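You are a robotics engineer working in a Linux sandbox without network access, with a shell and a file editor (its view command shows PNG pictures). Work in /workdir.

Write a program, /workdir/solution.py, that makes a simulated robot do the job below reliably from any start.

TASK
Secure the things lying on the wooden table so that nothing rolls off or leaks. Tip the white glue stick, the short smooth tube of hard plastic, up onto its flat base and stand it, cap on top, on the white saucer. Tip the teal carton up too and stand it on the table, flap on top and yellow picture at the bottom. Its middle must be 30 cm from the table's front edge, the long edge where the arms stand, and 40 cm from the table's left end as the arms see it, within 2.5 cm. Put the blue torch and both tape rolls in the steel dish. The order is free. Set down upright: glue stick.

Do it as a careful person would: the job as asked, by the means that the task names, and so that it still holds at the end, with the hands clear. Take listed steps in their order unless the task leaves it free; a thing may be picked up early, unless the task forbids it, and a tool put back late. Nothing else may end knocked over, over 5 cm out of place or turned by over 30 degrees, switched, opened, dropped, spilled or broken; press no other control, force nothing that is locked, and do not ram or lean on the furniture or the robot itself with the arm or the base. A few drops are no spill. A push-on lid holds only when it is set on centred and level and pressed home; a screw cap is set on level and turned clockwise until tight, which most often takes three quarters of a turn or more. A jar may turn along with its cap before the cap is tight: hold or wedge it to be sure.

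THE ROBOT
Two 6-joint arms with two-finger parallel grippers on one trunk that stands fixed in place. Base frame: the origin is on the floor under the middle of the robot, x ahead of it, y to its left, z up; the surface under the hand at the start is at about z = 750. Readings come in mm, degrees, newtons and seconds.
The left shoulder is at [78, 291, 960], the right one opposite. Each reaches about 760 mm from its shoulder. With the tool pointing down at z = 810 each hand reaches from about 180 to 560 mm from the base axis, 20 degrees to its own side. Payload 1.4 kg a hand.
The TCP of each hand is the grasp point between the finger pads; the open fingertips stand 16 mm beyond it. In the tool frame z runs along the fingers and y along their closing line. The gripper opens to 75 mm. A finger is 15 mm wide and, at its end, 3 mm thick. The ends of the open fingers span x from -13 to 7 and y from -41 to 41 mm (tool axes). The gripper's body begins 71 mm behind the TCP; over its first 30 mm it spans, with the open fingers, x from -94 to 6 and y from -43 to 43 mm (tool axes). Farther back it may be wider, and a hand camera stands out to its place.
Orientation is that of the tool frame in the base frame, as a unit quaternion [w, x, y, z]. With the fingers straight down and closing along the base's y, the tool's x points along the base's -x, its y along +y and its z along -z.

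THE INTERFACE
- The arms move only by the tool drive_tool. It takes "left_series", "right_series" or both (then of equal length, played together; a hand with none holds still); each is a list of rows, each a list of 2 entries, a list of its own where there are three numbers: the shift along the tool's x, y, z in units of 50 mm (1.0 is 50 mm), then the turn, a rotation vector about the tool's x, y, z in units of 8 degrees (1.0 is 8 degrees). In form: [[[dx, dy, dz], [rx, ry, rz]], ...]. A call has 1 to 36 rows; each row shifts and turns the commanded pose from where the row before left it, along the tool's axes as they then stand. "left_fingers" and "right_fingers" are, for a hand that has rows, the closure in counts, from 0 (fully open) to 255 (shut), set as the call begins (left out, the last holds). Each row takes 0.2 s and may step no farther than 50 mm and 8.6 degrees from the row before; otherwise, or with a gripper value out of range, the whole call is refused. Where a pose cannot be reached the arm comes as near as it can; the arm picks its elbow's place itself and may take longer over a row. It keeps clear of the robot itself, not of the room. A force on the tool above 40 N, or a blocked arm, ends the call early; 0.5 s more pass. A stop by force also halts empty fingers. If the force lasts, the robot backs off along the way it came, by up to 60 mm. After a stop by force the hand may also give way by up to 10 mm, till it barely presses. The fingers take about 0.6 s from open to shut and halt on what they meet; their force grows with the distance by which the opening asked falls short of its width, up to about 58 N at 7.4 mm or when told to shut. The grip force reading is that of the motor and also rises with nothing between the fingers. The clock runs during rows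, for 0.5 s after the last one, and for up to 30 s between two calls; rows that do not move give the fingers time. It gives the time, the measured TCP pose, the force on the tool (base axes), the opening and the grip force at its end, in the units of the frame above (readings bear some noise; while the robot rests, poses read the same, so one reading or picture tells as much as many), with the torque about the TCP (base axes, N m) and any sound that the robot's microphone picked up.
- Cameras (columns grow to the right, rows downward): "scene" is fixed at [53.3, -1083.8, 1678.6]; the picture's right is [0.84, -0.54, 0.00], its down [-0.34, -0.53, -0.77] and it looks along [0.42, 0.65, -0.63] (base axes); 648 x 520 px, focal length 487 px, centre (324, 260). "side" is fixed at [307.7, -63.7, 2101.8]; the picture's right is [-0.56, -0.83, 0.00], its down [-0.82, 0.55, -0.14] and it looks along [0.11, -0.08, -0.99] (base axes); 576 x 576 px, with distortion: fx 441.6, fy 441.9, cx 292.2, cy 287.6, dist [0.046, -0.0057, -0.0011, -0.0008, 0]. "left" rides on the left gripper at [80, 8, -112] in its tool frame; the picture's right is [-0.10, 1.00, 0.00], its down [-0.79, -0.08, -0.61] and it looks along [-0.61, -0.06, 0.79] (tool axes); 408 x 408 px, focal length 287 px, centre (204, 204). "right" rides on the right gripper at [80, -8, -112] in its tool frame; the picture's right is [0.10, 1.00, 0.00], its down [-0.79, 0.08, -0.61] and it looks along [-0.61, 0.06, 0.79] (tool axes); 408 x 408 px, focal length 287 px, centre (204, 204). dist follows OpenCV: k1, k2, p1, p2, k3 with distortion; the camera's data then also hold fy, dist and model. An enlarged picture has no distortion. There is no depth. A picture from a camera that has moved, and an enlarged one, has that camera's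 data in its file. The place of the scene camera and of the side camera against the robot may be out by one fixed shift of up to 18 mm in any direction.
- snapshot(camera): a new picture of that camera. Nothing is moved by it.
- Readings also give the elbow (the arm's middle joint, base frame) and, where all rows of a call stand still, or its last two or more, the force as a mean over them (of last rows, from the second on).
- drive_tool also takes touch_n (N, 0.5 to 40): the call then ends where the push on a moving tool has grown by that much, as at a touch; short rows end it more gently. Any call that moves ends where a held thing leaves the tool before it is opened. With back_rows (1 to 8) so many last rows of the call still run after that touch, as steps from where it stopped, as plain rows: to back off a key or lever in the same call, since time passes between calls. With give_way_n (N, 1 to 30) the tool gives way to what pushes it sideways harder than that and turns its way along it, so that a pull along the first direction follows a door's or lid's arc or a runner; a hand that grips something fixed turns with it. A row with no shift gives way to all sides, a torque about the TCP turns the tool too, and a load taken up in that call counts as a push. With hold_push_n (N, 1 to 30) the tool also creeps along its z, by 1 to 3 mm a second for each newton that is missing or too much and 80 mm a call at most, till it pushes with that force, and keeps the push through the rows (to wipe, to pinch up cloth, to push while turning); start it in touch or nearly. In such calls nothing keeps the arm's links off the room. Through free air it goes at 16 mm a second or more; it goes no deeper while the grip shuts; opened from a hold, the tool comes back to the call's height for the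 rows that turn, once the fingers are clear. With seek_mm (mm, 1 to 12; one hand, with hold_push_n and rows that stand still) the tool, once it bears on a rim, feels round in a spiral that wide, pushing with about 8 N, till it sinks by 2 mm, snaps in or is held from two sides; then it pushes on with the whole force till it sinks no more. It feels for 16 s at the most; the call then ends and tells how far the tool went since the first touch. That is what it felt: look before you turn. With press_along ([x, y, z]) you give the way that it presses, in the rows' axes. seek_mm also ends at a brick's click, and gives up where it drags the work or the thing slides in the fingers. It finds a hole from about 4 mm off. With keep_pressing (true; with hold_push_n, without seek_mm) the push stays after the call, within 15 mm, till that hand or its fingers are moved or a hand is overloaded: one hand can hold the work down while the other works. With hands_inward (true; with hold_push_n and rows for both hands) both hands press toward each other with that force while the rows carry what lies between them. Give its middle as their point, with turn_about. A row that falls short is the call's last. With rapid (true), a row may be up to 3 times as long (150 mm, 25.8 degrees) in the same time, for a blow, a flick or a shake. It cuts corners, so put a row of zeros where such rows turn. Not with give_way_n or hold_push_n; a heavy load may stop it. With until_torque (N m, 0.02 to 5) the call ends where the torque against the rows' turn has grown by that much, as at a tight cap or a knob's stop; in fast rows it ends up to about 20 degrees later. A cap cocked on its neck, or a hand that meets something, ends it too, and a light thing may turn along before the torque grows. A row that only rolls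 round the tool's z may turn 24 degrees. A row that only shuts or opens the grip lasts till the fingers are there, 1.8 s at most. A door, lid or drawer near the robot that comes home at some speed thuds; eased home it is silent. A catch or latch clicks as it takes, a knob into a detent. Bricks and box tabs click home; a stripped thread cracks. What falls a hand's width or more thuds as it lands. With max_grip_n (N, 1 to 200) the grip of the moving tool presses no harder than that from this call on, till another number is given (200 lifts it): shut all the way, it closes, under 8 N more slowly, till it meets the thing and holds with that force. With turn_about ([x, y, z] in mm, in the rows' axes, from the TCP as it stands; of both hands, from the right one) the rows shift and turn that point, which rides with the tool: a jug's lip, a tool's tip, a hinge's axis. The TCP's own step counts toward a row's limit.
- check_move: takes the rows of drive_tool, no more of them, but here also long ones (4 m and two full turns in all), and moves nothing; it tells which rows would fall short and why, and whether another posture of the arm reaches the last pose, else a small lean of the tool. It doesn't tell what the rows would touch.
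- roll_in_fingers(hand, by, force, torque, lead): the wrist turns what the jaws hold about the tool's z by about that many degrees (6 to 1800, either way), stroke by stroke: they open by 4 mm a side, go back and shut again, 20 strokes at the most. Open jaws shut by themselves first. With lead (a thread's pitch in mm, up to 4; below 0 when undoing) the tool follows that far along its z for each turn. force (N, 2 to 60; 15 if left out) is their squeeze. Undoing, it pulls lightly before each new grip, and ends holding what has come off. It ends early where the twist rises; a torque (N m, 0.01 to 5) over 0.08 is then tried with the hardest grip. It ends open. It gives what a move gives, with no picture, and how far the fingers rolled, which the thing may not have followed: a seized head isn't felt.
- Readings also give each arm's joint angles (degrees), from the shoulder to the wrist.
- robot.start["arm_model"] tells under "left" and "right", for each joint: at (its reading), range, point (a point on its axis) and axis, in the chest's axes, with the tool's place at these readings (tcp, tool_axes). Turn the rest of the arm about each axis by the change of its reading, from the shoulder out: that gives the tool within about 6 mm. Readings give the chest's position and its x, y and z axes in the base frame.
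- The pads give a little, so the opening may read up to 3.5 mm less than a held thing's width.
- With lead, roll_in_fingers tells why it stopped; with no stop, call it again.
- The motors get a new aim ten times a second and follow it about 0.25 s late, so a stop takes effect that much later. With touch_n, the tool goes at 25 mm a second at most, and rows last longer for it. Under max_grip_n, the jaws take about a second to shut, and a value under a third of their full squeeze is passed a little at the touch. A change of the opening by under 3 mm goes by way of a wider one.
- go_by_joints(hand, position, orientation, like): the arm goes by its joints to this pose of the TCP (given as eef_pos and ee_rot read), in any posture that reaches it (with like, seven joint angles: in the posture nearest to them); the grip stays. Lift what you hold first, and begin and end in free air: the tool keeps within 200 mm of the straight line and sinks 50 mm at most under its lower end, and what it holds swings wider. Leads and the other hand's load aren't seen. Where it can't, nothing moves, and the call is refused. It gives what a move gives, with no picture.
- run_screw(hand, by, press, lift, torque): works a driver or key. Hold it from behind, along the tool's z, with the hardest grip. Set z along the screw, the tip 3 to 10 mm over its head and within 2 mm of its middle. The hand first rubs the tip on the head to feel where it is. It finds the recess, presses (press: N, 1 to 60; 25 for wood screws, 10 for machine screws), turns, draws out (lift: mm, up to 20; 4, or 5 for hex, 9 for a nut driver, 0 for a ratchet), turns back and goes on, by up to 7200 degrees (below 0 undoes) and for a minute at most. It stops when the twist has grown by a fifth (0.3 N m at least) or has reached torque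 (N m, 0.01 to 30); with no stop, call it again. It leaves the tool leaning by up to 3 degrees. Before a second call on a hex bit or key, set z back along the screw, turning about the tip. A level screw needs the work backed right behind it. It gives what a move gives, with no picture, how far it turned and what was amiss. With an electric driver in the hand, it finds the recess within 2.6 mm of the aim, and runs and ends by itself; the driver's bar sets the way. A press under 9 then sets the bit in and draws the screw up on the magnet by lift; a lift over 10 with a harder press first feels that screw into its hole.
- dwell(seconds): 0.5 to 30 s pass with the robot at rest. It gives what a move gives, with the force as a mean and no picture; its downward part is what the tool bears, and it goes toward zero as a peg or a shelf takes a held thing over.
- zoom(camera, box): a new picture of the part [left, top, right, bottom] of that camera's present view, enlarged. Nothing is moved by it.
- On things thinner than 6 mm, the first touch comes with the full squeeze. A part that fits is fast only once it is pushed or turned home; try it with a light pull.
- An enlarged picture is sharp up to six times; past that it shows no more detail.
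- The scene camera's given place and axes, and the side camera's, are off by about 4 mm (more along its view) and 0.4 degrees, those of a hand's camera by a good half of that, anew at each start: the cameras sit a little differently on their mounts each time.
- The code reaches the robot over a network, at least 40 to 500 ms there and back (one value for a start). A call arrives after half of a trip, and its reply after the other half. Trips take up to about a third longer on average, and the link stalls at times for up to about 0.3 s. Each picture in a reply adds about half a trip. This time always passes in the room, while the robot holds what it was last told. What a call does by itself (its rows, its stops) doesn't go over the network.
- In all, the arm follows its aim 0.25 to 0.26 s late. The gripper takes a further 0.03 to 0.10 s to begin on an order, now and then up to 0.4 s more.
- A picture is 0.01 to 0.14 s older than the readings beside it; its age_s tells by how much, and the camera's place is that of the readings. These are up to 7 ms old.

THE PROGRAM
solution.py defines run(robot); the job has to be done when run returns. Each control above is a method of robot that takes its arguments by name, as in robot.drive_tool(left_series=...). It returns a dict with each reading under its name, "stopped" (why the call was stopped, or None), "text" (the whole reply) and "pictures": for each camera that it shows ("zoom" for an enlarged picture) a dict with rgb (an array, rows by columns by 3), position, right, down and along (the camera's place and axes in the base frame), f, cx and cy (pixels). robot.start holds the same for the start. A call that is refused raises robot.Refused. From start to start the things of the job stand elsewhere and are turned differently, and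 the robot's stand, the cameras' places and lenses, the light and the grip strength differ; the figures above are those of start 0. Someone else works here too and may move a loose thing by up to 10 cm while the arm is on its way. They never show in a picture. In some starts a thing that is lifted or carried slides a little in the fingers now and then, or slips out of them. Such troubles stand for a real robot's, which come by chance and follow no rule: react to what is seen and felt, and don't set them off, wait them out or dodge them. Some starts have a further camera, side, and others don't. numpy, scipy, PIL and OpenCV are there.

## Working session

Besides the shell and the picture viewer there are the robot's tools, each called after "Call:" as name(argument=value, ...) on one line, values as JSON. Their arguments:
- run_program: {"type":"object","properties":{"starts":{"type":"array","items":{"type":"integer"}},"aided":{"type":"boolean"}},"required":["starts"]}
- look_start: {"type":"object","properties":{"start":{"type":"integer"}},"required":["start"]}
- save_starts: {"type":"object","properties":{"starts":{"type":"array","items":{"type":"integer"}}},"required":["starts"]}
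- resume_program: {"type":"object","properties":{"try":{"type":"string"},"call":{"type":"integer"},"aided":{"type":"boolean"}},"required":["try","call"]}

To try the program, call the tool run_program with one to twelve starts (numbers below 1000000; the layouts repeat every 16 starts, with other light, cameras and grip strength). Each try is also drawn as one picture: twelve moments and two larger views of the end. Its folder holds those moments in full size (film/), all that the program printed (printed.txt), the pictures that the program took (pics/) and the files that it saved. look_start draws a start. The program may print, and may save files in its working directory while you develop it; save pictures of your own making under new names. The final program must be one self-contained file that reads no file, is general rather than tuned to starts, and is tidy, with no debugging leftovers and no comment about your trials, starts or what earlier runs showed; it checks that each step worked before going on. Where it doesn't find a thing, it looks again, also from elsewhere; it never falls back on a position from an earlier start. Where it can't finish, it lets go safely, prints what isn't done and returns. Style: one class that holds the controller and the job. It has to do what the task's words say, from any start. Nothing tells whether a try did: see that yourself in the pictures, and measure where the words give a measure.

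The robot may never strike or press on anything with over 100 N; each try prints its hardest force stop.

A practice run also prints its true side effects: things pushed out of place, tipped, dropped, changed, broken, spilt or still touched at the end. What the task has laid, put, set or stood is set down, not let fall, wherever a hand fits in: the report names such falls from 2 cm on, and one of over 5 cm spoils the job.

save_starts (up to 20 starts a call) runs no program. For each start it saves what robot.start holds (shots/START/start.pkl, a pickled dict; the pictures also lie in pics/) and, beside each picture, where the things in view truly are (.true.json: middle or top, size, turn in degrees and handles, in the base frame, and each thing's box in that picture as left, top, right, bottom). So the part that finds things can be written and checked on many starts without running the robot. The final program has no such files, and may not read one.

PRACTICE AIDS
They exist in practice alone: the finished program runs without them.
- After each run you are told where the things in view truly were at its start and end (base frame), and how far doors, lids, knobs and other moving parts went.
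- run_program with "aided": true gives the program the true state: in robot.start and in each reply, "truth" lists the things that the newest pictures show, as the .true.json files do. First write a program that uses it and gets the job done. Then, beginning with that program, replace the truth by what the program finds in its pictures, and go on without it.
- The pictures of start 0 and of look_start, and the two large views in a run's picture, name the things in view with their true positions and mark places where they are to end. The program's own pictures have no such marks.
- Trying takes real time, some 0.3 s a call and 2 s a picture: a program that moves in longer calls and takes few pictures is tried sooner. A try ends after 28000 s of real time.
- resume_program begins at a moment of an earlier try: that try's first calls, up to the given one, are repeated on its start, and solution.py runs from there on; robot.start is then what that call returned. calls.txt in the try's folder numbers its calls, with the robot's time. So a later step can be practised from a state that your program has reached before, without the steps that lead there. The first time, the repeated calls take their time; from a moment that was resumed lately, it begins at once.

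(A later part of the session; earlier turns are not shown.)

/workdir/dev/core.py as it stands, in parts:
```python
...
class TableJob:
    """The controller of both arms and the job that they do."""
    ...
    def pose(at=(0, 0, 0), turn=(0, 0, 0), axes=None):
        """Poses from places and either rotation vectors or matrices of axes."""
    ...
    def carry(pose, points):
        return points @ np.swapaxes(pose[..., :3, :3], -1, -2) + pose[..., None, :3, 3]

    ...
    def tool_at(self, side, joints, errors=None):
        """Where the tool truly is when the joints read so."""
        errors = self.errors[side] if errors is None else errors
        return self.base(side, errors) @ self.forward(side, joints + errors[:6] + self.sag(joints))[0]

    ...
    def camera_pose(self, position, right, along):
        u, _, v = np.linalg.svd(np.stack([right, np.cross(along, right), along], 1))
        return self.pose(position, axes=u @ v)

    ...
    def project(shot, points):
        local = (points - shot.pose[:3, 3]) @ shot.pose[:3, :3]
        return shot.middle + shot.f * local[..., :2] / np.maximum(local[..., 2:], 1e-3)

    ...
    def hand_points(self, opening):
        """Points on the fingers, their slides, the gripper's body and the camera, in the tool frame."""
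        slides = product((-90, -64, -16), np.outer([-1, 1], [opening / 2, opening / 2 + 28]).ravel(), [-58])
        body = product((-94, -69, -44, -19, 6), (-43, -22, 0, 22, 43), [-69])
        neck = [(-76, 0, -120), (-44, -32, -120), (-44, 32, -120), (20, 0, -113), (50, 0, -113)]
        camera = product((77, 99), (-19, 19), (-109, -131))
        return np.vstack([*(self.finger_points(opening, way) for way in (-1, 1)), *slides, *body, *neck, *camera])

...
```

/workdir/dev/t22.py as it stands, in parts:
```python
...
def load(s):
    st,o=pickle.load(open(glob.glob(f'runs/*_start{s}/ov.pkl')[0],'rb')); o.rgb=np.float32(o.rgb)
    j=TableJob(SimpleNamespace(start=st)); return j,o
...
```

```bash
cd /workdir/runs/025_start83342; grep -n "glue  l goal v1.05" dbg.txt; awk '/glue  l goal v1.05/{f=1} f{print} /glue  l stop/{exit}' dbg.txt | cut -c1-190
```

```text
197:[208 t=437 cpu=65] glue  l goal v1.05 lean 45>45 [628. 184. 796.]
[208 t=437 cpu=65] glue  l goal v1.05 lean 45>45 [628. 184. 796.]
[208 t=437 cpu=65]   fingers 75.0 -> 74.7 0.1
[210 t=452 cpu=65]   travel left [ 32.4   4.8 150.6 -16.  111.3  27. ] miss [-0.1  0.1  0.1  0.3 -0.3  0.2]
[211 t=452 cpu=65]   learn left False [0. 0. 0.] left [ -0.6 -34.9   4.3]
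[211 t=452 cpu=65]   confirm left glue stick [353.  175.1 760. ] d [-6.   2.2] -0.3 0.98
[212 t=454 cpu=65]   fingers 40.0 -> 39.7 0.1
[213 t=456 cpu=65]   straight [347.  175.2 812.3] miss [-1.5  1.  -1.9] F [1.2 0.9 2.3] w 39.7
[214 t=457 cpu=65]   settle [-1.5  1.  -1.9] -> [0.1 0.5 0.8] [-0.1 -0.3 -0. ] calls 1 bias [-0.  -0.2  0.1 -0.4 -0.1 -0.1]
[215 t=459 cpu=65]   straight [347.  175.2 797.3] miss [-0.3  0.1 -0.6] F [1.4 0.9 4.2] w 39.7
[216 t=460 cpu=65]   straight [347.  175.2 782.3] miss [-0.8  0.9 -0.8] F [0.1 0.5 2.2] w 39.7
[217 t=462 cpu=65]   straight [347.  175.2 771.3] miss [-1.4  0.5 -0.8] F [0.6 1.1 2.7] w 39.7
[218 t=463 cpu=65]   straight [347.  175.2 767.3] miss [ 0.   0.5 -0.2] F [-1.8  0.6  1. ] w 39.7
[218 t=463 cpu=65]   close_in left None
[218 t=463 cpu=65]   settle [ 0.   0.5 -1.1] -> [ 0.   0.5 -1.1] [ 0.1  0.  -0.2] calls 0 bias [-0.  -0.2  0.1 -0.4 -0.1 -0.1]
[219 t=466 cpu=65]   fingers 0.0 -> 19.7 15.9
[221 t=469 cpu=66]   straight [347.  175.2 820.3] miss [-0.6  0.2 -0.6] F [ 2.3 -1.  -3.3] w 19.7
[221 t=469 cpu=66]   settle [-0.6  0.2 -0.6] -> [-0.6  0.2 -0.6] [-0.1  0.2  0.1] calls 0 bias [0. 0. 0. 0. 0. 0.]
[223 t=477 cpu=66]   travel left [  26.9   66.    50.8   50.8  132.4 -105.4] miss [ 0.  -0.2  0.5 -0.4 -0.3 -0.2]
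[225 t=477 cpu=66]   learn left True [-0.6 -0.1 -0.8] left [-1.3 -1.1 -1.3]
[225 t=477 cpu=66]   confirm left saucer [623.1 178.  750. ] d [-0.   1.5] 0.0 0.95
[226 t=480 cpu=66]   straight [622.3 178.8 829.8] miss [-0.7 -0.2 -0.3] F [-2.9  1.1  2.6] w 19.7
[226 t=480 cpu=66]   settle [-0.7 -0.2 -0.3] -> [-0.7 -0.2 -0.3] [-0.3  0.5  0. ] calls 0 bias [0. 0. 0. 0. 0. 0.]
[227 t=481 cpu=66]   straight [622.3 178.8 816. ] miss [ 1.7 -2.8  3.7] F [ 1.8 -1.1  1.2] w 19.7
[228 t=483 cpu=66]   straight [622.3 178.8 807. ] miss [ 5.6 -3.5 11.5] F [ 4.2 -2.5  3.2] w 19.7
[229 t=484 cpu=66]   straight [622.3 178.8 803. ] miss [ 7.  -4.  14.8] F [0.6 0.2 4.1] w 19.7
[229 t=484 cpu=66]   close_in left 16.01064341008032
[229 t=484 cpu=66] RECOVER
[230 t=487 cpu=66]   straight [629.3 174.8 849.1] miss [-1.6  1.  -4.8] F [ 1.4 -0.1 -2.6] w 19.7
[231 t=494 cpu=66]   travel left [ 32.5   3.5 152.2 -16.4 111.1  26.9] miss [-0.1  0.1  0.3 -0.1 -0.3 -0.2]
[233 t=496 cpu=66]   straight [347.  175.2 796.3] miss [-2.2  1.2 -0.9] F [-0.2 -0.3  3.2] w 19.7
[235 t=499 cpu=66]   settle [-2.2  1.2 -0.9] -> [ 0.3 -0.8  0.9] [-0.2 -0.2 -0.2] calls 2 bias [ 0.   0.  -0.  -0.6 -0.   0.1]
[236 t=501 cpu=66]   straight [347.  175.2 781.8] miss [-2.3  1.9 -1.6] F [-2.4  0.6  1.8] w 19.7
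[237 t=502 cpu=67]   straight [347.  175.2 775.8] miss [ 1.8 -0.5  1.1] F [-1.3  0.7  0. ] w 19.7
[238 t=504 cpu=67]   straight [347.  175.2 771.8] miss [-0.6  0.1 -0.1] F [ 0.1 -1.2  1.3] w 19.7
[239 t=505 cpu=67]   straight [347.  175.2 767.8] miss [-0.4 -0.1 -0.2] F [-2.1  0.7  2.3] w 19.7
[240 t=506 cpu=67]   straight [347.  175.2 763.8] miss [ 1.6 -0.2  2.6] F [-2.6  0.9  6. ] w 19.7
[241 t=508 cpu=67]   straight [347.  175.2 759.8] miss [ 3.9 -1.6  6. ] F [-4.6  4.5 10.1] w 19.6
[241 t=508 cpu=67]   close_in left -2.4862768102700556
[242 t=510 cpu=67]   straight [350.8 173.6 765.8] miss [0.5 0.3 0.9] F [ 0.6 -0.4  0.2] w 19.6
[243 t=512 cpu=67]   fingers 40.0 -> 40.2 0.0
[244 t=514 cpu=67]   straight [351.5 173.7 818.8] miss [0.2 0.4 0.7] F [ 0.  -0.2 -4.6] w 40.2
[245 t=516 cpu=67]   fingers 75.0 -> 75.2 0.1
[246 t=520 cpu=67]   travel left [-10.  -5. 100.  80.  90.   0.] miss [-0.2 -0.3  0.   0.3 -0.1 -0.2]
[254 t=526 cpu=68]   confirm scene dish [ 386.9 -222.   750. ] d [ 1.7 -0.2] 0.5 0.83
[254 t=526 cpu=68]   confirm scene saucer [623.1 176.5 750. ] d [-0.   0.1] 0.0 0.99
[254 t=526 cpu=68]   confirm scene glue stick [361.3 171.  760. ] d [ 8.3 -4.2] 0.6 0.98
[254 t=526 cpu=68]   confirm scene carton [603.5  -0.8 821. ] d [ 5.4 -5.3] 0.7 1.0
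[254 t=526 cpu=68]   search scene torch None 0.0
[254 t=526 cpu=68]   search scene tape roll [811.5 -94.1 762.5] 0.21
[254 t=526 cpu=68]   search scene tape roll [811.5 -94.1 762.5] 0.21
[254 t=526 cpu=69] overview lost []
[254 t=526 cpu=69] glue  l goal v0.84 lean 45>45 [628. 184. 796.]
[254 t=526 cpu=69]   fingers 75.0 -> 75.2 0.0
[256 t=540 cpu=70]   travel left [ 32.5   3.5 152.2 -16.4 111.1  26.9] miss [ 0.1  0.4  0.1 -0.1  0.1  0.2]
[257 t=540 cpu=70]   learn left True [ 0.2 -0.1  0.4] left [1.1 0.1 0.6]
[257 t=540 cpu=70]   confirm left glue stick [359.2 172.8 760. ] d [ 6.3 -2.3] 0.6 1.0
[258 t=542 cpu=70]   fingers 40.0 -> 40.0 0.1
[259 t=544 cpu=70]   straight [353.2 172.8 812.3] miss [-1.4  1.4 -1.7] F [-2.9  1.2  0.9] w 40.0
[261 t=547 cpu=70]   settle [-1.4  1.4 -1.7] -> [-1.1  0.5 -0.5] [-0.   0.3 -0.1] calls 2 bias [ 0.  -0.   0.  -0.   0.   0.1]
[262 t=548 cpu=70]   straight [353.2 172.8 797.3] miss [-1.8  0.9 -1.7] F [0.  0.  2.6] w 40.0
[263 t=550 cpu=70]   straight [353.2 172.8 782.3] miss [-2.1  1.7 -1.3] F [-0.2 -0.2  3.1] w 40.0
[264 t=551 cpu=70]   straight [353.2 172.8 771.6] miss [-4.2  1.8 -2.4] F [-0.2  1.2  2.4] w 40.0
[264 t=551 cpu=70]   close_in left None
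[266 t=554 cpu=70]   settle [-4.2  1.8  0.9] -> [ 0.4 -1.4  0.1] [-0.5 -0.4  0.1] calls 2 bias [ 0.   0.1  0.1 -0.8 -0.   0.1]
[267 t=557 cpu=70]   fingers 0.0 -> 19.2 16.2
[269 t=560 cpu=70]   straight [353.2 172.8 820.3] miss [-0.1  1.5  0.3] F [-1.9  0.9 -3.6] w 19.2
[269 t=560 cpu=70]   settle [-0.1  1.5  0.3] -> [-0.1  1.5  0.3] [0.1 0.3 0.1] calls 0 bias [0. 0. 0. 0. 0. 0.]
[271 t=568 cpu=70]   travel left [  26.9   66.1   50.6   50.8  132.4 -105.5] miss [-0.  -0.5  0.9 -0.4 -0.4 -0.2]
[273 t=568 cpu=71]   learn left True [-0.3 -0.1 -0.4] left [-1.1 -1.  -0.9]
[273 t=568 cpu=71]   confirm left saucer [622.9 178.  750. ] d [-0.2  1.6] 0.0 0.96
[274 t=571 cpu=71]   straight [622.2 178.8 829.8] miss [-0.9  0.1  0. ] F [-0.9  0.1  2.5] w 19.2
[274 t=571 cpu=71]   settle [-0.9  0.1  0. ] -> [-0.9  0.1  0. ] [-0.3  0.2 -0. ] calls 0 bias [0. 0. 0. 0. 0. 0.]
[275 t=573 cpu=71]   straight [622.2 178.8 815.8] miss [-0.5 -0.8  2.5] F [-9.6  5.3  3.2] w 19.2
[276 t=574 cpu=71]   straight [622.2 178.8 807.5] miss [ 4.  -3.1 10.4] F [-1.1  0.3  2.3] w 19.2
[277 t=576 cpu=71]   straight [622.2 178.8 803.5] miss [ 8.1 -4.6 13.4] F [ 6.7 -3.9  1.4] w 19.2
[278 t=579 cpu=71]   straight [622.2 178.8 799.5] miss [10.5 -6.2 17.6] F [-1.6  1.9  1.5] w 19.2
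[278 t=579 cpu=71]   close_in left 15.33548649524414
[278 t=579 cpu=71] RECOVER
[279 t=581 cpu=71]   straight [632.7 172.6 849.3] miss [-1.7  1.3 -5.7] F [ 4.8 -3.  -3.4] w 19.2
[280 t=589 cpu=71]   travel left [ 32.2   4.9 150.7 -16.2 111.4  27.2] miss [ 0.   0.2  0.1  0.2 -0.1  0.2]
[282 t=591 cpu=71]   straight [353.2 172.8 796.3] miss [-2.4  1.7 -2. ] F [-1.4  1.8  3.1] w 19.2
[283 t=592 cpu=71]   settle [-2.4  1.7 -2. ] -> [ 1.2 -0.9  1.1] [-0.8 -0.2  0.1] calls 1 bias [-0.1 -0.1 -0.1 -0.3 -0.1  0.2]
[284 t=594 cpu=71]   straight [353.2 172.8 781.7] miss [-1.   0.9 -0.8] F [-0.3 -0.5  4.4] w 19.2
[285 t=596 cpu=71]   straight [353.2 172.8 775.4] miss [0.8 0.  0.8] F [-2.1  0.9 -2. ] w 19.2
[286 t=598 cpu=71]   straight [353.2 172.8 771.4] miss [ 0.3  1.2 -0.7] F [-0.5 -0.8 -1. ] w 19.2
[287 t=599 cpu=71]   straight [353.2 172.8 767.4] miss [1.4 0.7 0.9] F [ 0.5 -0.9  6. ] w 19.2
[288 t=601 cpu=71]   straight [353.2 172.8 763.4] miss [ 2.8 -0.9  4.6] F [-3.9  3.3  8.1] w 19.2
[289 t=602 cpu=71]   straight [353.2 172.8 759.4] miss [ 4.8 -1.3  8.2] F [-4.1  1.8 10.6] w 19.2
[289 t=602 cpu=71]   close_in left -0.7247052608320246
[290 t=604 cpu=71]   straight [358.  171.5 767.5] miss [ 1.  -0.2  0.9] F [-1.2  1.4 -0.9] w 19.2
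[291 t=606 cpu=71]   fingers 40.0 -> 40.3 0.1
[292 t=608 cpu=71]   straight [359.2 171.7 820.3] miss [0.5 0.4 0.8] F [ 0.  -1.2 -3. ] w 40.3
[293 t=609 cpu=71]   fingers 75.0 -> 75.2 0.1
[294 t=613 cpu=71]   travel left [-10.  -5. 100.  80.  90.   0.] miss [-0.2 -0.3  0.2 -0.  -0.  -0.4]
[302 t=620 cpu=73]   confirm scene dish [ 387. -222.  750.] d [ 1.7 -0.2] 0.4 0.83
[302 t=620 cpu=73]   confirm scene saucer [623.  176.5 750. ] d [-0.  0.] 0.0 0.99
[302 t=620 cpu=73]   confirm scene glue stick [363.3 169.4 760. ] d [ 4.1 -3.4] 0.2 0.93
[302 t=620 cpu=73]   confirm scene carton [607.6  -2.5 821. ] d [ 9.4 -7.1] -0.8 0.99
[302 t=620 cpu=73]   search scene torch None 0.0
[302 t=620 cpu=73]   search scene tape roll [811.2 -94.2 762.5] 0.21
[302 t=620 cpu=73]   search scene tape roll [811.2 -94.2 762.5] 0.21
[302 t=620 cpu=73] overview lost []
[302 t=620 cpu=79] glue  l stop v0.90 lean 0>0 [398. 134. 760.]
```

```bash
cd /workdir/runs/025_start83342; python3 - <<'E'
import pickle,numpy as np
np.set_printoptions(precision=1,suppress=True,linewidth=200)
L=pickle.load(open('log.pkl','rb'))
print(type(L), len(L) if not isinstance(L,dict) else L.keys())
log=L if isinstance(L,list) else L.get('log')
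for i in list(range(221,231))+list(range(272,280)):
    n,a,r=log[i][:3]
    if 'left_joint angles' in r: print(i,n,np.array(r['left_joint angles']),np.array(r['left_eef_pos']),np.array(r['left_elbow']),r['left_ft_force'],r['left_torque'],r.get('stopped'), r['text'][:100].replace('\n',' ') if i in(227,228) else '')
E
cd /workdir/dev; cat src/10_geo.py
```

```text
<class 'list'> 388
222 drive_tool [  26.9   65.8    0.    51.4   50.4  131.9 -105.6] [618.6 176.1 846.9] [ 293.2  180.6 1066.1] [-12.5, 7.5, 1.3] [-0.2, -0.02, -0.02] None 
225 drive_tool [  26.8   68.1    0.    51.8   47.8  131.9 -105.4] [619.2 177.2 825. ] [ 292.7  178.7 1059.3] [-2.9, 1.1, 2.6] [-0.04, 0.06, 0.01] None 
226 drive_tool [  27.    69.3    0.    52.1   45.4  132.2 -105.6] [621.6 174.5 815.2] [ 298.4  178.4 1052.9] [1.8, -1.1, 1.2] [-0.05, 0.08, 0.01] None 
227 drive_tool [  26.9   69.4    0.    52.5   43.2  132.2 -105.5] [625.7 173.7 814. ] [ 298.4  178.4 1052.9] [4.2, -2.5, 3.2] [-0.08, 0.04, -0.05] None clock: 482.6 left_eef_pos: [625.7, 173.7, 814.0] left_ee_rot: [-0.132, 0.828, 0.416, 0.352] left_ft_
228 drive_tool [  26.9   69.5    0.    52.7   42.2  132.3 -105.7] [627.1 173.2 813.3] [ 298.7  181.5 1053.4] [0.6, 0.2, 4.1] [-0.09, -0.11, 0.02] None clock: 484.3 left_eef_pos: [627.1, 173.2, 813.3] left_ee_rot: [-0.13, 0.826, 0.416, 0.357] left_ft_f
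229 drive_tool [  26.8   66.8    0.    51.7   46.6  132.3 -105.8] [625.5 174.4 839.9] [ 295.9  182.5 1065.9] [1.4, -0.1, -2.6] [0.05, -0.07, 0.02] None 
230 drive_tool [ 32.4   3.6   0.  152.5 -16.7 110.9  26.7] [347.4 166.3 818.6] [  91.6  280.3 1221.2] [-1.7, 1.6, 2.8] [0.06, -0.04, 0.01] None 
273 drive_tool [  26.8   67.6    0.    52.8   46.9  131.9 -105.6] [619.3 177.7 825.5] [ 294.3  180.6 1060.3] [-0.9, 0.1, 2.5] [-0.04, 0.08, -0.04] None 
274 drive_tool [  26.8   69.     0.    52.7   45.6  131.9 -105.8] [619.7 176.7 814. ] [ 298.5  182.6 1054.2] [-9.6, 5.3, 3.2] [-0.02, 0.04, 0.0] None 
275 drive_tool [  26.8   69.6    0.    52.    44.2  131.9 -105.3] [624.3 174.4 813.6] [ 298.1  177.8 1049.1] [-1.1, 0.3, 2.3] [-0.01, 0.06, -0.02] None 
276 drive_tool [  26.8   69.6    0.    52.6   41.8  132.  -106. ] [628.6 172.8 812.6] [ 298.1  177.8 1049.1] [6.7, -3.9, 1.4] [-0.06, -0.09, 0.03] None 
277 drive_tool [  26.9   70.2    0.    51.8   41.3  132.4 -105.3] [631.  171.2 812.8] [ 299.5  181.1 1049.9] [-1.6, 1.9, 1.5] [-0.2, -0.25, -0.04] None 
278 drive_tool [  26.8   67.4    0.    50.8   45.8  132.3 -105.4] [629.2 172.7 839.3] [ 292.5  181.3 1059.3] [4.8, -3.0, -3.4] [0.07, -0.05, 0.02] None 
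279 drive_tool [ 32.3   5.1   0.  150.8 -16.  111.3  27.4] [353.  164.  817.5] [  98.9  277.6 1222.5] [-0.3, -0.1, -1.4] [0.06, -0.04, -0.05] None 

class TableJob:
    """The controller of both arms and the job that they do."""

    class Trouble(Exception):
        """A step didn't work."""

    class Thing:
        """One of the things of the job: its shape, where it was last seen, and what has been tried with it."""

        def __init__(self, name, power=2, hollow=None, yellow=-np.inf, **shape):
            vars(self).update(shape, name=name, power=power, hollow=hollow, yellow=yellow)
            self.pose = self.lost_at = None
            self.held, self.stopovers, self.hunts = False, 0, 0
            self.failed_grips, self.failed_goals = [], []

        def lose(self, where):
            self.pose, self.lost_at, self.held = None, where, False

    def __init__(self, robot):
        self.robot = robot
        self.reading = robot.start
        ranges = np.delete(robot.start["arm_model"]["left"]["range"], 2, axis=0)
        self.low, self.high = ranges.T
        self.aim = {side: self.read_pose(side) for side in SIDES}
        self.bias = {side: np.zeros(6) for side in SIDES}
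        self.errors = {side: USUAL_ERRORS for side in SIDES}
        self.fingertips = {side: [] for side in SIDES}
        self.sights = []
        self.camera_error = np.zeros(6)
        self.wood = {}
        self.overview = self.grain = self.corner = self.clutter = None
        self.things = [self.model(name) for name in ("dish", "saucer", "carton", "torch", "glue stick",
                                                     "tape roll", "tape roll")]
        self.dish, self.saucer, self.carton, self.torch, self.stick, *self.rolls = self.things

    # ---------------------------------------------------------------- geometry

    @staticmethod
    def pose(at=(0, 0, 0), turn=(0, 0, 0), axes=None):
        """Poses from places and either rotation vectors or matrices of axes."""
        if axes is None:
            turn = np.radians(turn)
            axes = Rotation.from_rotvec(turn.reshape(-1, 3)).as_matrix().reshape(turn.shape + (3,))
        at = np.asarray(at, float)
        out = np.zeros(np.broadcast_shapes(at.shape[:-1], axes.shape[:-2]) + (4, 4))
        out[..., :3, :3], out[..., :3, 3], out[..., 3, 3] = axes, at, 1
        return out

    @staticmethod
    def carry(pose, points):
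        return points @ np.swapaxes(pose[..., :3, :3], -1, -2) + pose[..., None, :3, 3]

    @staticmethod
    def turn_of(pose):
        return np.degrees(Rotation.from_matrix(pose[..., :3, :3]).as_rotvec())

    def nudge(self, pose, step):
        """The pose shifted by step[:3] and turned about its own origin by step[3:], in base axes."""
        return self.pose(pose[:3, 3] + step[..., :3], axes=self.pose(turn=step[..., 3:])[..., :3, :3] @ pose[:3, :3])

    # ---------------------------------------------------------------- the arms' model

    def forward(self, side, joints):
        """The tool's pose at these joint angles, and the middles of the shoulder, the elbow and the wrist's motors."""
        sign = SIDES[side]
        pan, lift, bend, pitch, swing, roll = np.moveaxis(np.radians(joints), -1, 0)[..., None]
        out = np.cos(pan) * X - sign * np.sin(pan) * Y
        across = np.cross(Z, out)
        upper, fore, down = (np.sin(a) * out + np.cos(a) * Z
                             for a in (lift, lift + bend - np.radians(ELBOW_KINK), lift + bend + pitch))
        shoulder = SHOULDER * [1, sign, 1] + 20 * out
        elbow = shoulder + UPPER_ARM * upper
        wrist = elbow + FOREARM * fore
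        centre = wrist + WRIST * down
        z = np.sin(swing) * down - sign * np.cos(swing) * across
        inward = np.cross(across, down)
        x = np.cos(roll) * inward - sign * np.sin(roll) * np.cross(z, inward)
        tool = self.pose(centre + HAND * z + HAND_OFFSET * x, axes=np.stack([x, np.cross(z, x), z], -1))
        return tool, np.stack([shoulder, elbow, wrist, centre, centre - 65 * inward], -2)

    def inverse(self, side, tool):
        """The joint angles for a pose of the tool, and by how much the arm is longer than needed."""
        sign = SIDES[side]
        x, z = tool[..., :3, 0], tool[..., :3, 2]
        centre = tool[..., :3, 3] - HAND * z - HAND_OFFSET * x - SHOULDER * [1, sign, 1]
        pan = np.arctan2(centre[..., 1], centre[..., 0])
        out = np.cos(pan)[..., None] * X + np.sin(pan)[..., None] * Y
        across = np.cross(Z, out)
        pitch = np.arctan2((z * out).sum(-1), z[..., 2])
        ahead = np.hypot(centre[..., 0], centre[..., 1]) - 20 - WRIST * np.sin(pitch)
        above = centre[..., 2] - WRIST * np.cos(pitch)
        span = np.hypot(ahead, above)
        lift = np.arctan2(ahead, above) - np.arccos(np.clip(
            (UPPER_ARM ** 2 + span ** 2 - FOREARM ** 2) / (2 * UPPER_ARM * span), -1, 1))
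        bend = np.radians(ELBOW_KINK) + np.arccos(np.clip(
            (span ** 2 - UPPER_ARM ** 2 - FOREARM ** 2) / (2 * UPPER_ARM * FOREARM), -1, 1))
        inward = np.cos(pitch)[..., None] * out - np.sin(pitch)[..., None] * Z
        swing = np.arccos(np.clip(-sign * (z * across).sum(-1), -1, 1))
        roll = -sign * np.arctan2((x * np.cross(z, inward)).sum(-1), (x * inward).sum(-1))
        pitch = (pitch - lift - bend + np.pi) % (2 * np.pi) - np.pi
        joints = np.degrees(np.stack([-sign * pan, lift, bend, pitch, swing, roll], -1))
        return joints, UPPER_ARM + FOREARM - span

    @staticmethod
    def sag(joints):
        """How far the wrist's joints give under the hand's weight."""
        slope, swing = np.radians(joints[..., 1:4].sum(-1, keepdims=True)), np.radians(joints[..., 4:5])
        return ((0.77 + 0.39 * np.sin(swing)) * np.sin(slope) * np.eye(6)[3]
                - 0.39 * np.cos(swing) * np.cos(slope) * np.eye(6)[4])

    def base(self, side, errors):
        """The shift and turn that take the arm from where it is built to be to where it is."""
        shoulder = SHOULDER * [1, SIDES[side], 1]
        return self.pose(shoulder + errors[6:9], errors[9:12]) @ self.pose(-shoulder)

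    def tool_at(self, side, joints, errors=None):
        """Where the tool truly is when the joints read so."""
        errors = self.errors[side] if errors is None else errors
        return self.base(side, errors) @ self.forward(side, joints + errors[:6] + self.sag(joints))[0]

    def links(self, side, joints):
        """Where the shoulder, the elbow and the wrist's motors truly are when the joints read so."""
        errors = self.errors[side]
        return self.carry(self.base(side, errors), self.forward(side, joints + errors[:6])[1])

    def joints_for(self, side, tool):
        """What the joints read when the tool truly is there, and their least distance from any limit."""
        errors = self.errors[side]
        joints, spare = self.inverse(side, np.linalg.inv(self.base(side, errors)) @ tool)
        read = joints - errors[:6] - self.sag(joints - errors[:6])
        room = np.minimum(np.minimum(joints, read) - self.low, self.high - np.maximum(joints, read)).min(-1)
        return read, np.minimum(room, spare / 2)

    def mount(self, side, errors=None):
        """The hand camera's pose in the tool frame."""
        errors = self.errors[side] if errors is None else errors
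        mirror = np.array([1, SIDES[side], 1])
        right, along = CAMERA_RIGHT * mirror * SIDES[side], CAMERA_ALONG * mirror
        return self.nudge(self.camera_pose(CAMERA_AT * mirror, right, along), errors[12:])

    def camera_pose(self, position, right, along):
        u, _, v = np.linalg.svd(np.stack([right, np.cross(along, right), along], 1))
        return self.pose(position, axes=u @ v)

    def read_pose(self, side):
        axes = Rotation.from_quat(np.roll(self.reading[side + "_ee_rot"], -1)).as_matrix()
        return self.pose(self.reading[side + "_eef_pos"], axes=axes)

    def joints(self, side):
        return self.inverse(side, self.read_pose(side))[0]

    def tool(self, side):
        return self.tool_at(side, self.joints(side))
```

```bash
cd /workdir; sed -n 226,232p runs/025_start83342/calls.txt; cat > solution.py <<'E'
import cv2, numpy as np
def run(robot):
    r=robot.snapshot(camera="scene"); p=r["pictures"]["scene"]
    d=np.array([610,60,860])-np.array(p["position"]); z=d@np.array(p["along"])
    u=p["cx"]+p["f"]*d@np.array(p["right"])/z; v=p["cy"]+p["f"]*d@np.array(p["down"])/z
    h=p["f"]*190/z
    robot.zoom(camera="scene",box=[int(u-h),int(v-h),int(u+h),int(v+h)])
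    try:
        r=robot.snapshot(camera="side"); p=r["pictures"]["side"]
        d=np.array([610,60,860])-np.array(p["position"]); z=d@np.array(p["along"])
        u=p["cx"]+p["f"]*d@np.array(p["right"])/z; v=p["cy"]+p["f"]*d@np.array(p["down"])/z
        h=p["f"]*190/z
        robot.zoom(camera="side",box=[int(u-h),int(v-h),int(u+h),int(v+h)])
    except Exception as e: print(e)
    robot.snapshot(camera="left")
    print(robot.start["left_joint angles"])
E
```

```text
226 481.2 s drive_tool
227 482.6 s drive_tool
228 484.3 s drive_tool
229 486.6 s drive_tool
230 493.8 s drive_tool
231 494.1 s zoom
232 495.9 s drive_tool
```

Call:
resume_program(try="025_start83342", call=229)

```text
start 83342: the program ran to its end; ended at 484 s after 5 calls; force stops 0; side effects: glue stick is still touched; glue stick/cap is still touched; picture: runs/026_start83342/film.png
truly, at the start (base frame, mm): glue stick middle [364.0, 168.0, 760.0], turned -90.0 degrees; saucer top [621.0, 171.0, 755.0], turned -12.0 degrees; cough syrup carton middle [450.0, 51.0, 771.0], turned 0.0 degrees; table top top [765.0, -200.0, 750.0], turned -90.0 degrees; pocket torch middle [352.0, 333.0, 767.0], turned -22.0 degrees; dressing dish top [386.0, -216.0, 754.0], turned 132.0 degrees; plaster tape roll middle [347.0, 7.0, 762.0], turned -75.0 degrees; plaster tape roll middle [396.0, -65.0, 762.0], turned -105.0 degrees; glue stick cap middle [332.0, 168.0, 760.0], turned -90.0 degrees; steel dressing dish middle [386.0, -216.0, 769.0], turned 132.0 degrees; carton flap middle [450.0, 123.0, 771.0], turned to -0.0 degrees (shut 0.0, open 88.0); torch switch middle [355.0, 332.0, 784.0], slid to 0.0 (shut 0.0, open 8.0); long wrapped bandage middle [616.0, -216.0,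 762.0]; saucer middle [621.0, 171.0, 759.0], turned -12.0 degrees
truly, at the end (base frame, mm): glue stick middle [632.0, 175.0, 825.0], turned 149.0 degrees; saucer top [621.0, 171.0, 755.0], turned -12.0 degrees; cough syrup carton middle [603.0, -5.0, 821.0], turned -170.0 degrees; table top top [765.0, -200.0, 750.0], turned -90.0 degrees; pocket torch middle [374.0, -229.0, 771.0], turned -49.0 degrees; dressing dish top [385.0, -224.0, 754.0], turned 132.0 degrees; plaster tape roll middle [382.0, -188.0, 766.0], turned -144.0 degrees; plaster tape roll middle [421.0, -231.0, 767.0], turned -136.0 degrees; glue stick cap middle [631.0, 175.0, 857.0], turned 149.0 degrees; saucer middle [621.0, 171.0, 759.0], turned -12.0 degrees; long gauze roll middle [768.0, 140.0, 763.0]; carton flap middle [603.0, -5.0, 893.0], turned to -0.0 degrees (shut 0.0, open 88.0); red latch middle [810.0, -63.0, 848.0], turned to 0.0 degrees (shut 0.0, open 70.0); lift-out tray middle [904.0, -6.0, 831.0], turned -89.0 degrees; first-aid box lid middle [904.0, -61.0, 880.0], turned to -0.0 degrees (shut 0.0, open 90.0); first-aid box middle [907.0, -61.0, 802.0], turned -89.0 degrees
truly, parts that move: carton flap turns from 0 (shut) to 88 (open) degrees: -0 at the start, -0 to -0 on the way, -0 at the end; torch switch slides from 0 (shut) to 8 (open) mm: 0 at the start, 0 to 0 on the way, -0 at the end; red latch turns from 0 (shut) to 70 (open) degrees: 0 at the start, 0 to 0 on the way, 0 at the end; clear case lid turns from 0 (shut) to 95 (open) degrees: -0 at the start, -0 to -0 on the way, -0 at the end; first-aid box lid turns from 0 (shut) to 90 (open) degrees: -0 at the start, -0 to -0 on the way, -0 at the end
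[26.8, 67.2, 0.0, 51.3, 46.7, 132.3, -105.5]
```

Call:
resume_program(try="025_start83342", call=228)

```text
start 83342: the program ran to its end; ended at 482 s after 5 calls; force stops 0; side effects: glue stick is still touched; glue stick/cap is still touched; syrup carton flap is still touched; picture: runs/027_start83342/film.png
truly, at the start (base frame, mm): glue stick middle [364.0, 168.0, 760.0], turned -90.0 degrees; saucer top [621.0, 171.0, 755.0], turned -12.0 degrees; cough syrup carton middle [450.0, 51.0, 771.0], turned 0.0 degrees; table top top [765.0, -200.0, 750.0], turned -90.0 degrees; pocket torch middle [352.0, 333.0, 767.0], turned -22.0 degrees; dressing dish top [386.0, -216.0, 754.0], turned 132.0 degrees; plaster tape roll middle [347.0, 7.0, 762.0], turned -75.0 degrees; plaster tape roll middle [396.0, -65.0, 762.0], turned -105.0 degrees; glue stick cap middle [332.0, 168.0, 760.0], turned -90.0 degrees; steel dressing dish middle [386.0, -216.0, 769.0], turned 132.0 degrees; carton flap middle [450.0, 123.0, 771.0], turned to -0.0 degrees (shut 0.0, open 88.0); torch switch middle [355.0, 332.0, 784.0], slid to 0.0 (shut 0.0, open 8.0); long wrapped bandage middle [616.0, -216.0, 762.0]; saucer middle [621.0, 171.0, 759.0], turned -12.0 degrees
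truly, at the end (base frame, mm): glue stick middle [632.0, 175.0, 802.0], turned 149.0 degrees; saucer top [621.0, 171.0, 755.0], turned -12.0 degrees; cough syrup carton middle [603.0, -5.0, 821.0], turned -170.0 degrees; table top top [765.0, -200.0, 750.0], turned -90.0 degrees; pocket torch middle [374.0, -229.0, 771.0], turned -49.0 degrees; dressing dish top [385.0, -224.0, 754.0], turned 132.0 degrees; plaster tape roll middle [382.0, -188.0, 766.0], turned -144.0 degrees; plaster tape roll middle [421.0, -231.0, 767.0], turned -136.0 degrees; glue stick cap middle [631.0, 175.0, 834.0], turned 149.0 degrees; saucer middle [621.0, 171.0, 759.0], turned -12.0 degrees; long gauze roll middle [768.0, 140.0, 763.0]; carton flap middle [604.0, -5.0, 893.0], turned to -0.0 degrees (shut 0.0, open 88.0); red latch middle [810.0, -63.0, 848.0], turned to 0.0 degrees (shut 0.0, open 70.0); lift-out tray middle [904.0, -6.0, 831.0], turned -89.0 degrees; first-aid box middle [907.0, -61.0, 802.0], turned -89.0 degrees; first-aid box lid middle [904.0, -61.0, 880.0], turned to -0.0 degrees (shut 0.0, open 90.0)
truly, parts that move: carton flap turns from 0 (shut) to 88 (open) degrees: -0 at the start, -0 to -0 on the way, -0 at the end; torch switch slides from 0 (shut) to 8 (open) mm: 0 at the start, 0 to 0 on the way, -0 at the end; red latch turns from 0 (shut) to 70 (open) degrees: 0 at the start, 0 to 0 on the way, 0 at the end; clear case lid turns from 0 (shut) to 95 (open) degrees: -0 at the start, -0 to -0 on the way, -0 at the end; first-aid box lid turns from 0 (shut) to 90 (open) degrees: -0 at the start, -0 to -0 on the way, -0 at the end
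[26.9, 69.5, 0.0, 52.6, 42.9, 132.3, -105.4]
```

```bash
cd /workdir; ls runs/027_start83342/pics; python3 - <<'E'
import cv2,glob,numpy as np
fs=sorted(glob.glob('/workdir/runs/027_start83342/pics/*_zoom.png'))[-2:]+sorted(glob.glob('/workdir/runs/027_start83342/pics/*_left.png'))[-1:]
ims=[cv2.resize(np.uint8(255*(cv2.imread(f)/255.)**0.6),(640,640)) for f in fs]
cv2.imwrite('pics/t.png',np.hstack(ims)); print(fs)
E
```

```text
268_scene.json
268_scene.png
269_zoom.json
269_zoom.png
270_side.json
270_side.png
271_zoom.json
271_zoom.png
272_left.json
272_left.png
['/workdir/runs/027_start83342/pics/269_zoom.png', '/workdir/runs/027_start83342/pics/271_zoom.png', '/workdir/runs/027_start83342/pics/272_left.png']
```

View /workdir/pics/t.png

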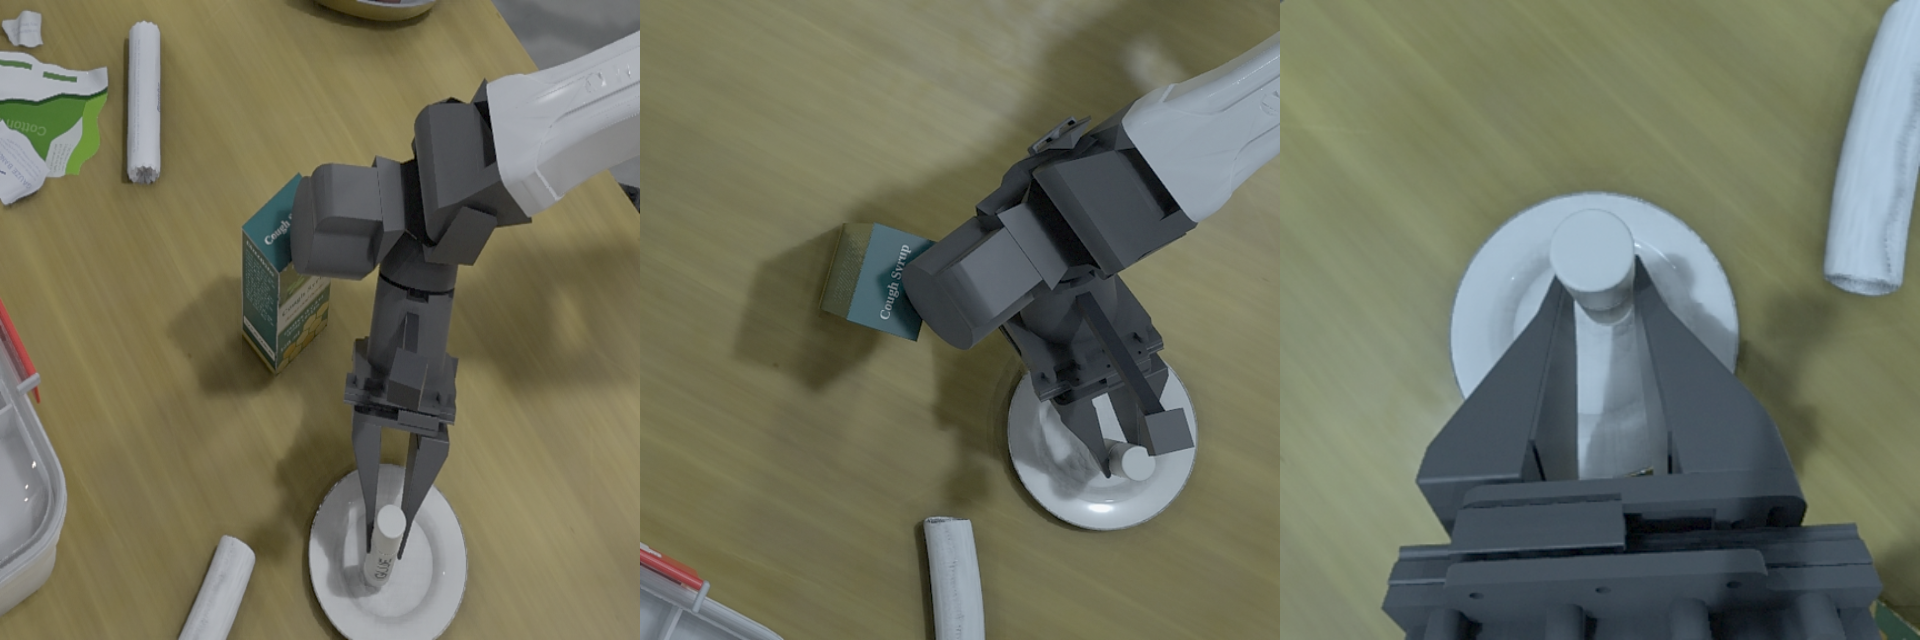

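```bash
cd /workdir; sed -n 1,8p runs/025_start83342/dbg.txt | cut -c1-220; cat dev/src/30_pictures.py; cat runs/027_start83342/pics/269_zoom.json
```

```text
[39 t=115 cpu=21] corner [297.3 403.9 750. ] 0.13 sights 12
[39 t=115 cpu=21] left [ 0.4  0.9  0.1  0.2  1.  -2.1  2.6  3.  -0.5 -0.  -1.3 -0.  -1.7 -1.2  2.8 -0.2 -0.1 -0. ] 2
[39 t=115 cpu=21] right [ 0.1  1.1  0.2 -0.2 -0.6 -2.8  1.6  3.7  2.9 -0.1 -1.2  0.   3.3  1.6 -2.1 -0.2  0.   0. ] 2
[45 t=115 cpu=24]   search scene dish [ 387.1 -212.9  750. ] 0.88
[45 t=115 cpu=25]   search scene saucer [623.1 176.4 750. ] 0.99
[45 t=115 cpu=28]   search scene carton [450.7  55.3 771. ] 1.0
[45 t=115 cpu=29]   search scene torch [353.4 338.2 767. ] 0.84
[45 t=115 cpu=33]   search scene glue stick [359.  172.9 760. ] 1.0
    # ---------------------------------------------------------------- pictures

    def picture(self, camera, box=None):
        """An enlarged picture of a camera, with the camera's corrected pose."""
        height, width = self.robot.start["pictures"][camera]["rgb"].shape[:2]
        box = np.clip([0, 0, width, height] if box is None else box, 0, [width, height] * 2)
        data = self.ask(self.robot.zoom, camera=camera, box=[int(edge) for edge in box])["pictures"]["zoom"]
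        shot = self.view(camera, data)
        shot.rgb = data["rgb"].astype(np.float32)
        return shot

    def view(self, camera, data=None):
        """A camera's lens and present pose, without a picture."""
        data = self.robot.start["pictures"][camera] if data is None else data
        shot = SimpleNamespace(camera=camera, size=np.array(data["rgb"].shape[1::-1]), f=data["f"],
                               middle=np.array([data["cx"], data["cy"]]) - 0.5)
        if camera in SIDES:
            shot.joints = self.joints(camera)
        else:
            shot.stated = self.camera_pose(data["position"], data["right"], data["along"])
        self.place_camera(shot)
        return shot

    def place_camera(self, shot):
        if shot.camera in SIDES:
            shot.pose = self.tool_at(shot.camera, shot.joints) @ self.mount(shot.camera)
        else:
            shot.pose = self.nudge(shot.stated, self.camera_error * (shot.camera == "scene"))

    @staticmethod
    def project(shot, points):
        local = (points - shot.pose[:3, 3]) @ shot.pose[:3, :3]
        return shot.middle + shot.f * local[..., :2] / np.maximum(local[..., 2:], 1e-3)

    @staticmethod
    def hit(camera, rays, height=TABLE):
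        """Where rays, given in a camera's axes, meet a level plane."""
        rays = rays @ np.swapaxes(camera[..., :3, :3], -1, -2)
        origin = camera[..., None, :3, 3]
        return origin + rays * (height - origin[..., 2:]) / rays[..., 2:]

    @staticmethod
    def sample(image, at):
        """The image's values at (column, row) places; zero outside it."""
        flat = np.asarray(at, np.float32).reshape(-1, at.shape[-2], 2)
        return cv2.remap(image, flat, None, cv2.INTER_LINEAR).reshape(at.shape[:-1] + image.shape[2:])

    @staticmethod
    def from_above(shot, image, corner, shape, pitch=1.0, height=TABLE):
        """An image of the shot redrawn on a level plane, with rows along x and columns along y."""
        lens = np.array([[shot.f, 0, shot.middle[0]], [0, shot.f, shot.middle[1]], [0, 0, 1]])
        warp = lens @ shot.pose[:3, :3].T @ np.c_[pitch * Y, pitch * X, np.r_[corner, height] - shot.pose[:3, 3]]
        out = cv2.warpPerspective(image, warp, shape[::-1], flags=cv2.INTER_LINEAR | cv2.WARP_INVERSE_MAP)
        out[warp[2, 0] * np.arange(shape[1]) + warp[2, 1] * np.arange(shape[0])[:, None] + warp[2, 2] <= 0] = 0
        return out

    @staticmethod
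    def blur(image, mask, sigma):
        """A blur that takes in the masked pixels only."""
        return cv2.GaussianBlur(image * mask, (0, 0), sigma) / (cv2.GaussianBlur(mask, (0, 0), sigma) + 1e-6)

    @staticmethod
    def is_wood(rgb):
        red, green, blue = cv2.split(cv2.GaussianBlur(rgb, (0, 0), 1))
        return (blue < 0.76 * green) & (red > 0.82 * green) & (red < 1.45 * green) & (green > 10)

    def survey(self, camera="scene"):
        """Enlarged pictures of the working part of the table, joined into one of even brightness."""
        whole = self.view(camera)
        grid = np.stack(np.meshgrid(np.linspace(170, 730, 15), np.linspace(-480, 450, 24), [TABLE]), -1).reshape(-1, 3)
        spots = self.project(whole, grid)
        low, high = np.clip([spots.min(0), spots.max(0)], 0, whole.size).astype(int)
        scale = np.clip(1.25 * np.linalg.norm(whole.pose[:3, 3] - [450, 0, TABLE]) / whole.f, 2, 4)
        tile = (whole.size / scale).astype(int)
        counts = np.maximum(np.ceil((high - low - 8) / (tile - 8)), 1).astype(int)
        joined = SimpleNamespace(**vars(whole))
        joined.f, joined.middle = whole.f * scale, (whole.middle - low) * scale
        joined.size = ((high - low) * scale).astype(int)
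        total, weight = np.zeros((*joined.size[::-1], 3), np.float32), np.zeros(joined.size[::-1], np.float32)
        for top in np.linspace(low[1], max(high[1] - tile[1], 0), counts[1]):
            for left in np.linspace(low[0], max(high[0] - tile[0], 0), counts[0]):
                if not np.all((spots > [left, top]) & (spots < tile + [left, top]), axis=1).any():
                    continue
                shot = self.picture(camera, [left, top, left + tile[0], top + tile[1]])
                ratio = joined.f / shot.f
                warp = np.c_[ratio * np.eye(2), joined.middle - ratio * shot.middle]
                fade = np.minimum.outer(*[np.minimum(np.arange(n), np.arange(n)[::-1]) for n in shot.size[::-1]])
                fade = cv2.warpAffine(np.clip(fade - 1, 0, 20).astype(np.float32), warp, tuple(joined.size))
                rgb = cv2.warpAffine(shot.rgb, warp, tuple(joined.size), flags=cv2.INTER_CUBIC)
                shared = (fade > 0) & (weight > 0)
                if shared.sum() > 200:
                    rgb *= (total[shared] / weight[shared, None]).sum() / rgb[shared].sum()
                total += rgb * fade[..., None]
                weight += fade
        joined.rgb = np.maximum(total, 0) / np.maximum(weight, 1e-6)[..., None]
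        return joined

{"position": [925.1, 453.1, 1838.6], "right": [-0.8569, 0.5155, 0.0], "down": [0.4339, 0.7212, -0.54], "along": [-0.2784, -0.4627, -0.8416], "f": 1494.2, "cx": 232.9, "cy": 113.5, "age_s": 0.076}
```

```bash
cd /workdir; cat > dev/t70.py <<'E'
import sys; sys.path.insert(0,'dev')
from core import *
import pickle,json
np.set_printoptions(precision=1,suppress=True,linewidth=200)
d=pickle.load(open('shots/0/start.pkl','rb')); j=TableJob(SimpleNamespace(start=d))
j.errors['left']=np.array([0.4,0.9,0.1,0.2,1.,-2.1,2.6,3.,-0.5,-0.,-1.3,-0.,-1.7,-1.2,2.8,-0.2,-0.1,-0.])
q=np.array([26.9,69.5,52.6,42.9,132.3,-105.4])
links=j.links('left',q); tool=j.tool_at('left',q); print(links,tool)
ims=[]
for n in (269,271):
    c=json.load(open(f'runs/027_start83342/pics/{n}_zoom.json')); im=cv2.imread(f'runs/027_start83342/pics/{n}_zoom.png')
    im=np.uint8(255*(im/255.)**0.5); k=1000/im.shape[0]; im=cv2.resize(im,None,fx=k,fy=k,interpolation=cv2.INTER_CUBIC)
    sh=SimpleNamespace(pose=j.camera_pose(c['position'],c['right'],c['along']),f=c['f']*k,middle=np.array([c['cx'],c['cy']])*k)
    car=j.pose([603,-5,821],-170*Z)@j.pose(turn=90*Z)
    top=j.carry(car,np.array([[29,21,71],[-29,21,71],[-29,-21,71],[29,-21,71]]))
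    sau=np.array([621,171,768])+np.c_[60*j.ring(2),np.zeros(32)]
    off=np.array([[-2.7,3.9,0]])
    cv2.polylines(im,[np.int32(j.project(sh,top+off)),np.int32(j.project(sh,sau+off))],True,(0,255,0),1)
    for p in j.project(sh,links): cv2.circle(im,tuple(np.int32(p)),4,(0,0,255),-1)
    w=(links[2:,None]+42*np.array([X,-X,Y,-Y,-Z,-0.71*(X+Z)])).reshape(-1,3)
    for p in j.project(sh,w): cv2.circle(im,tuple(np.int32(p)),3,(0,255,255),-1)
    for p in j.project(sh,j.carry(tool,j.hand_points(20))): cv2.circle(im,tuple(np.int32(p)),2,(255,255,0),-1)
    ax=(links[4]-links[3])/65; u=np.cross(ax,Z); u/=np.linalg.norm(u); v=np.cross(ax,u)
    for t in (45,90):
        ring=links[3]+t*ax+30*(j.ring(2)@np.array([u,v]))
        cv2.polylines(im,[np.int32(j.project(sh,ring))],True,(255,0,255),1)
        print(t,ring[ring[:,2].argmin()])
    ims.append(im[:,:1000])
print(top+off,w)
cv2.imwrite('pics/t.png',np.hstack(ims))
E
python3 dev/t70.py
```

```text
[[  80.4  293.8  959.9]
 [ 299.3  179.8 1053.5]
 [ 512.6   70.6  974.7]
 [ 530.    62.5  903.2]
 [ 585.7   33.6  920. ]] [[  0.4   0.8   0.5 628.5]
 [  0.6  -0.6   0.5 174.9]
 [  0.7   0.   -0.7 818.2]
 [  0.    0.    0.    1. ]]
45 [575.4  38.9 885.9]
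90 [614.   18.8 897.5]
45 [575.4  38.9 885.9]
90 [614.   18.8 897.5]
[[626.  -26.  892. ]
 [615.9  31.1 892. ]
 [574.6  23.8 892. ]
 [584.7 -33.3 892. ]] [[554.6  70.6 974.7]
 [470.6  70.6 974.7]
 [512.6 112.6 974.7]
 [512.6  28.6 974.7]
 [512.6  70.6 932.7]
 [482.8  70.6 944.9]
 [572.   62.5 903.2]
 [488.   62.5 903.2]
 [530.  104.5 903.2]
 [530.   20.5 903.2]
 [530.   62.5 861.2]
 [500.1  62.5 873.4]
 [627.7  33.6 920. ]
 [543.7  33.6 920. ]
 [585.7  75.6 920. ]
 [585.7  -8.4 920. ]
 [585.7  33.6 878. ]
 [555.9  33.6 890.2]]
```

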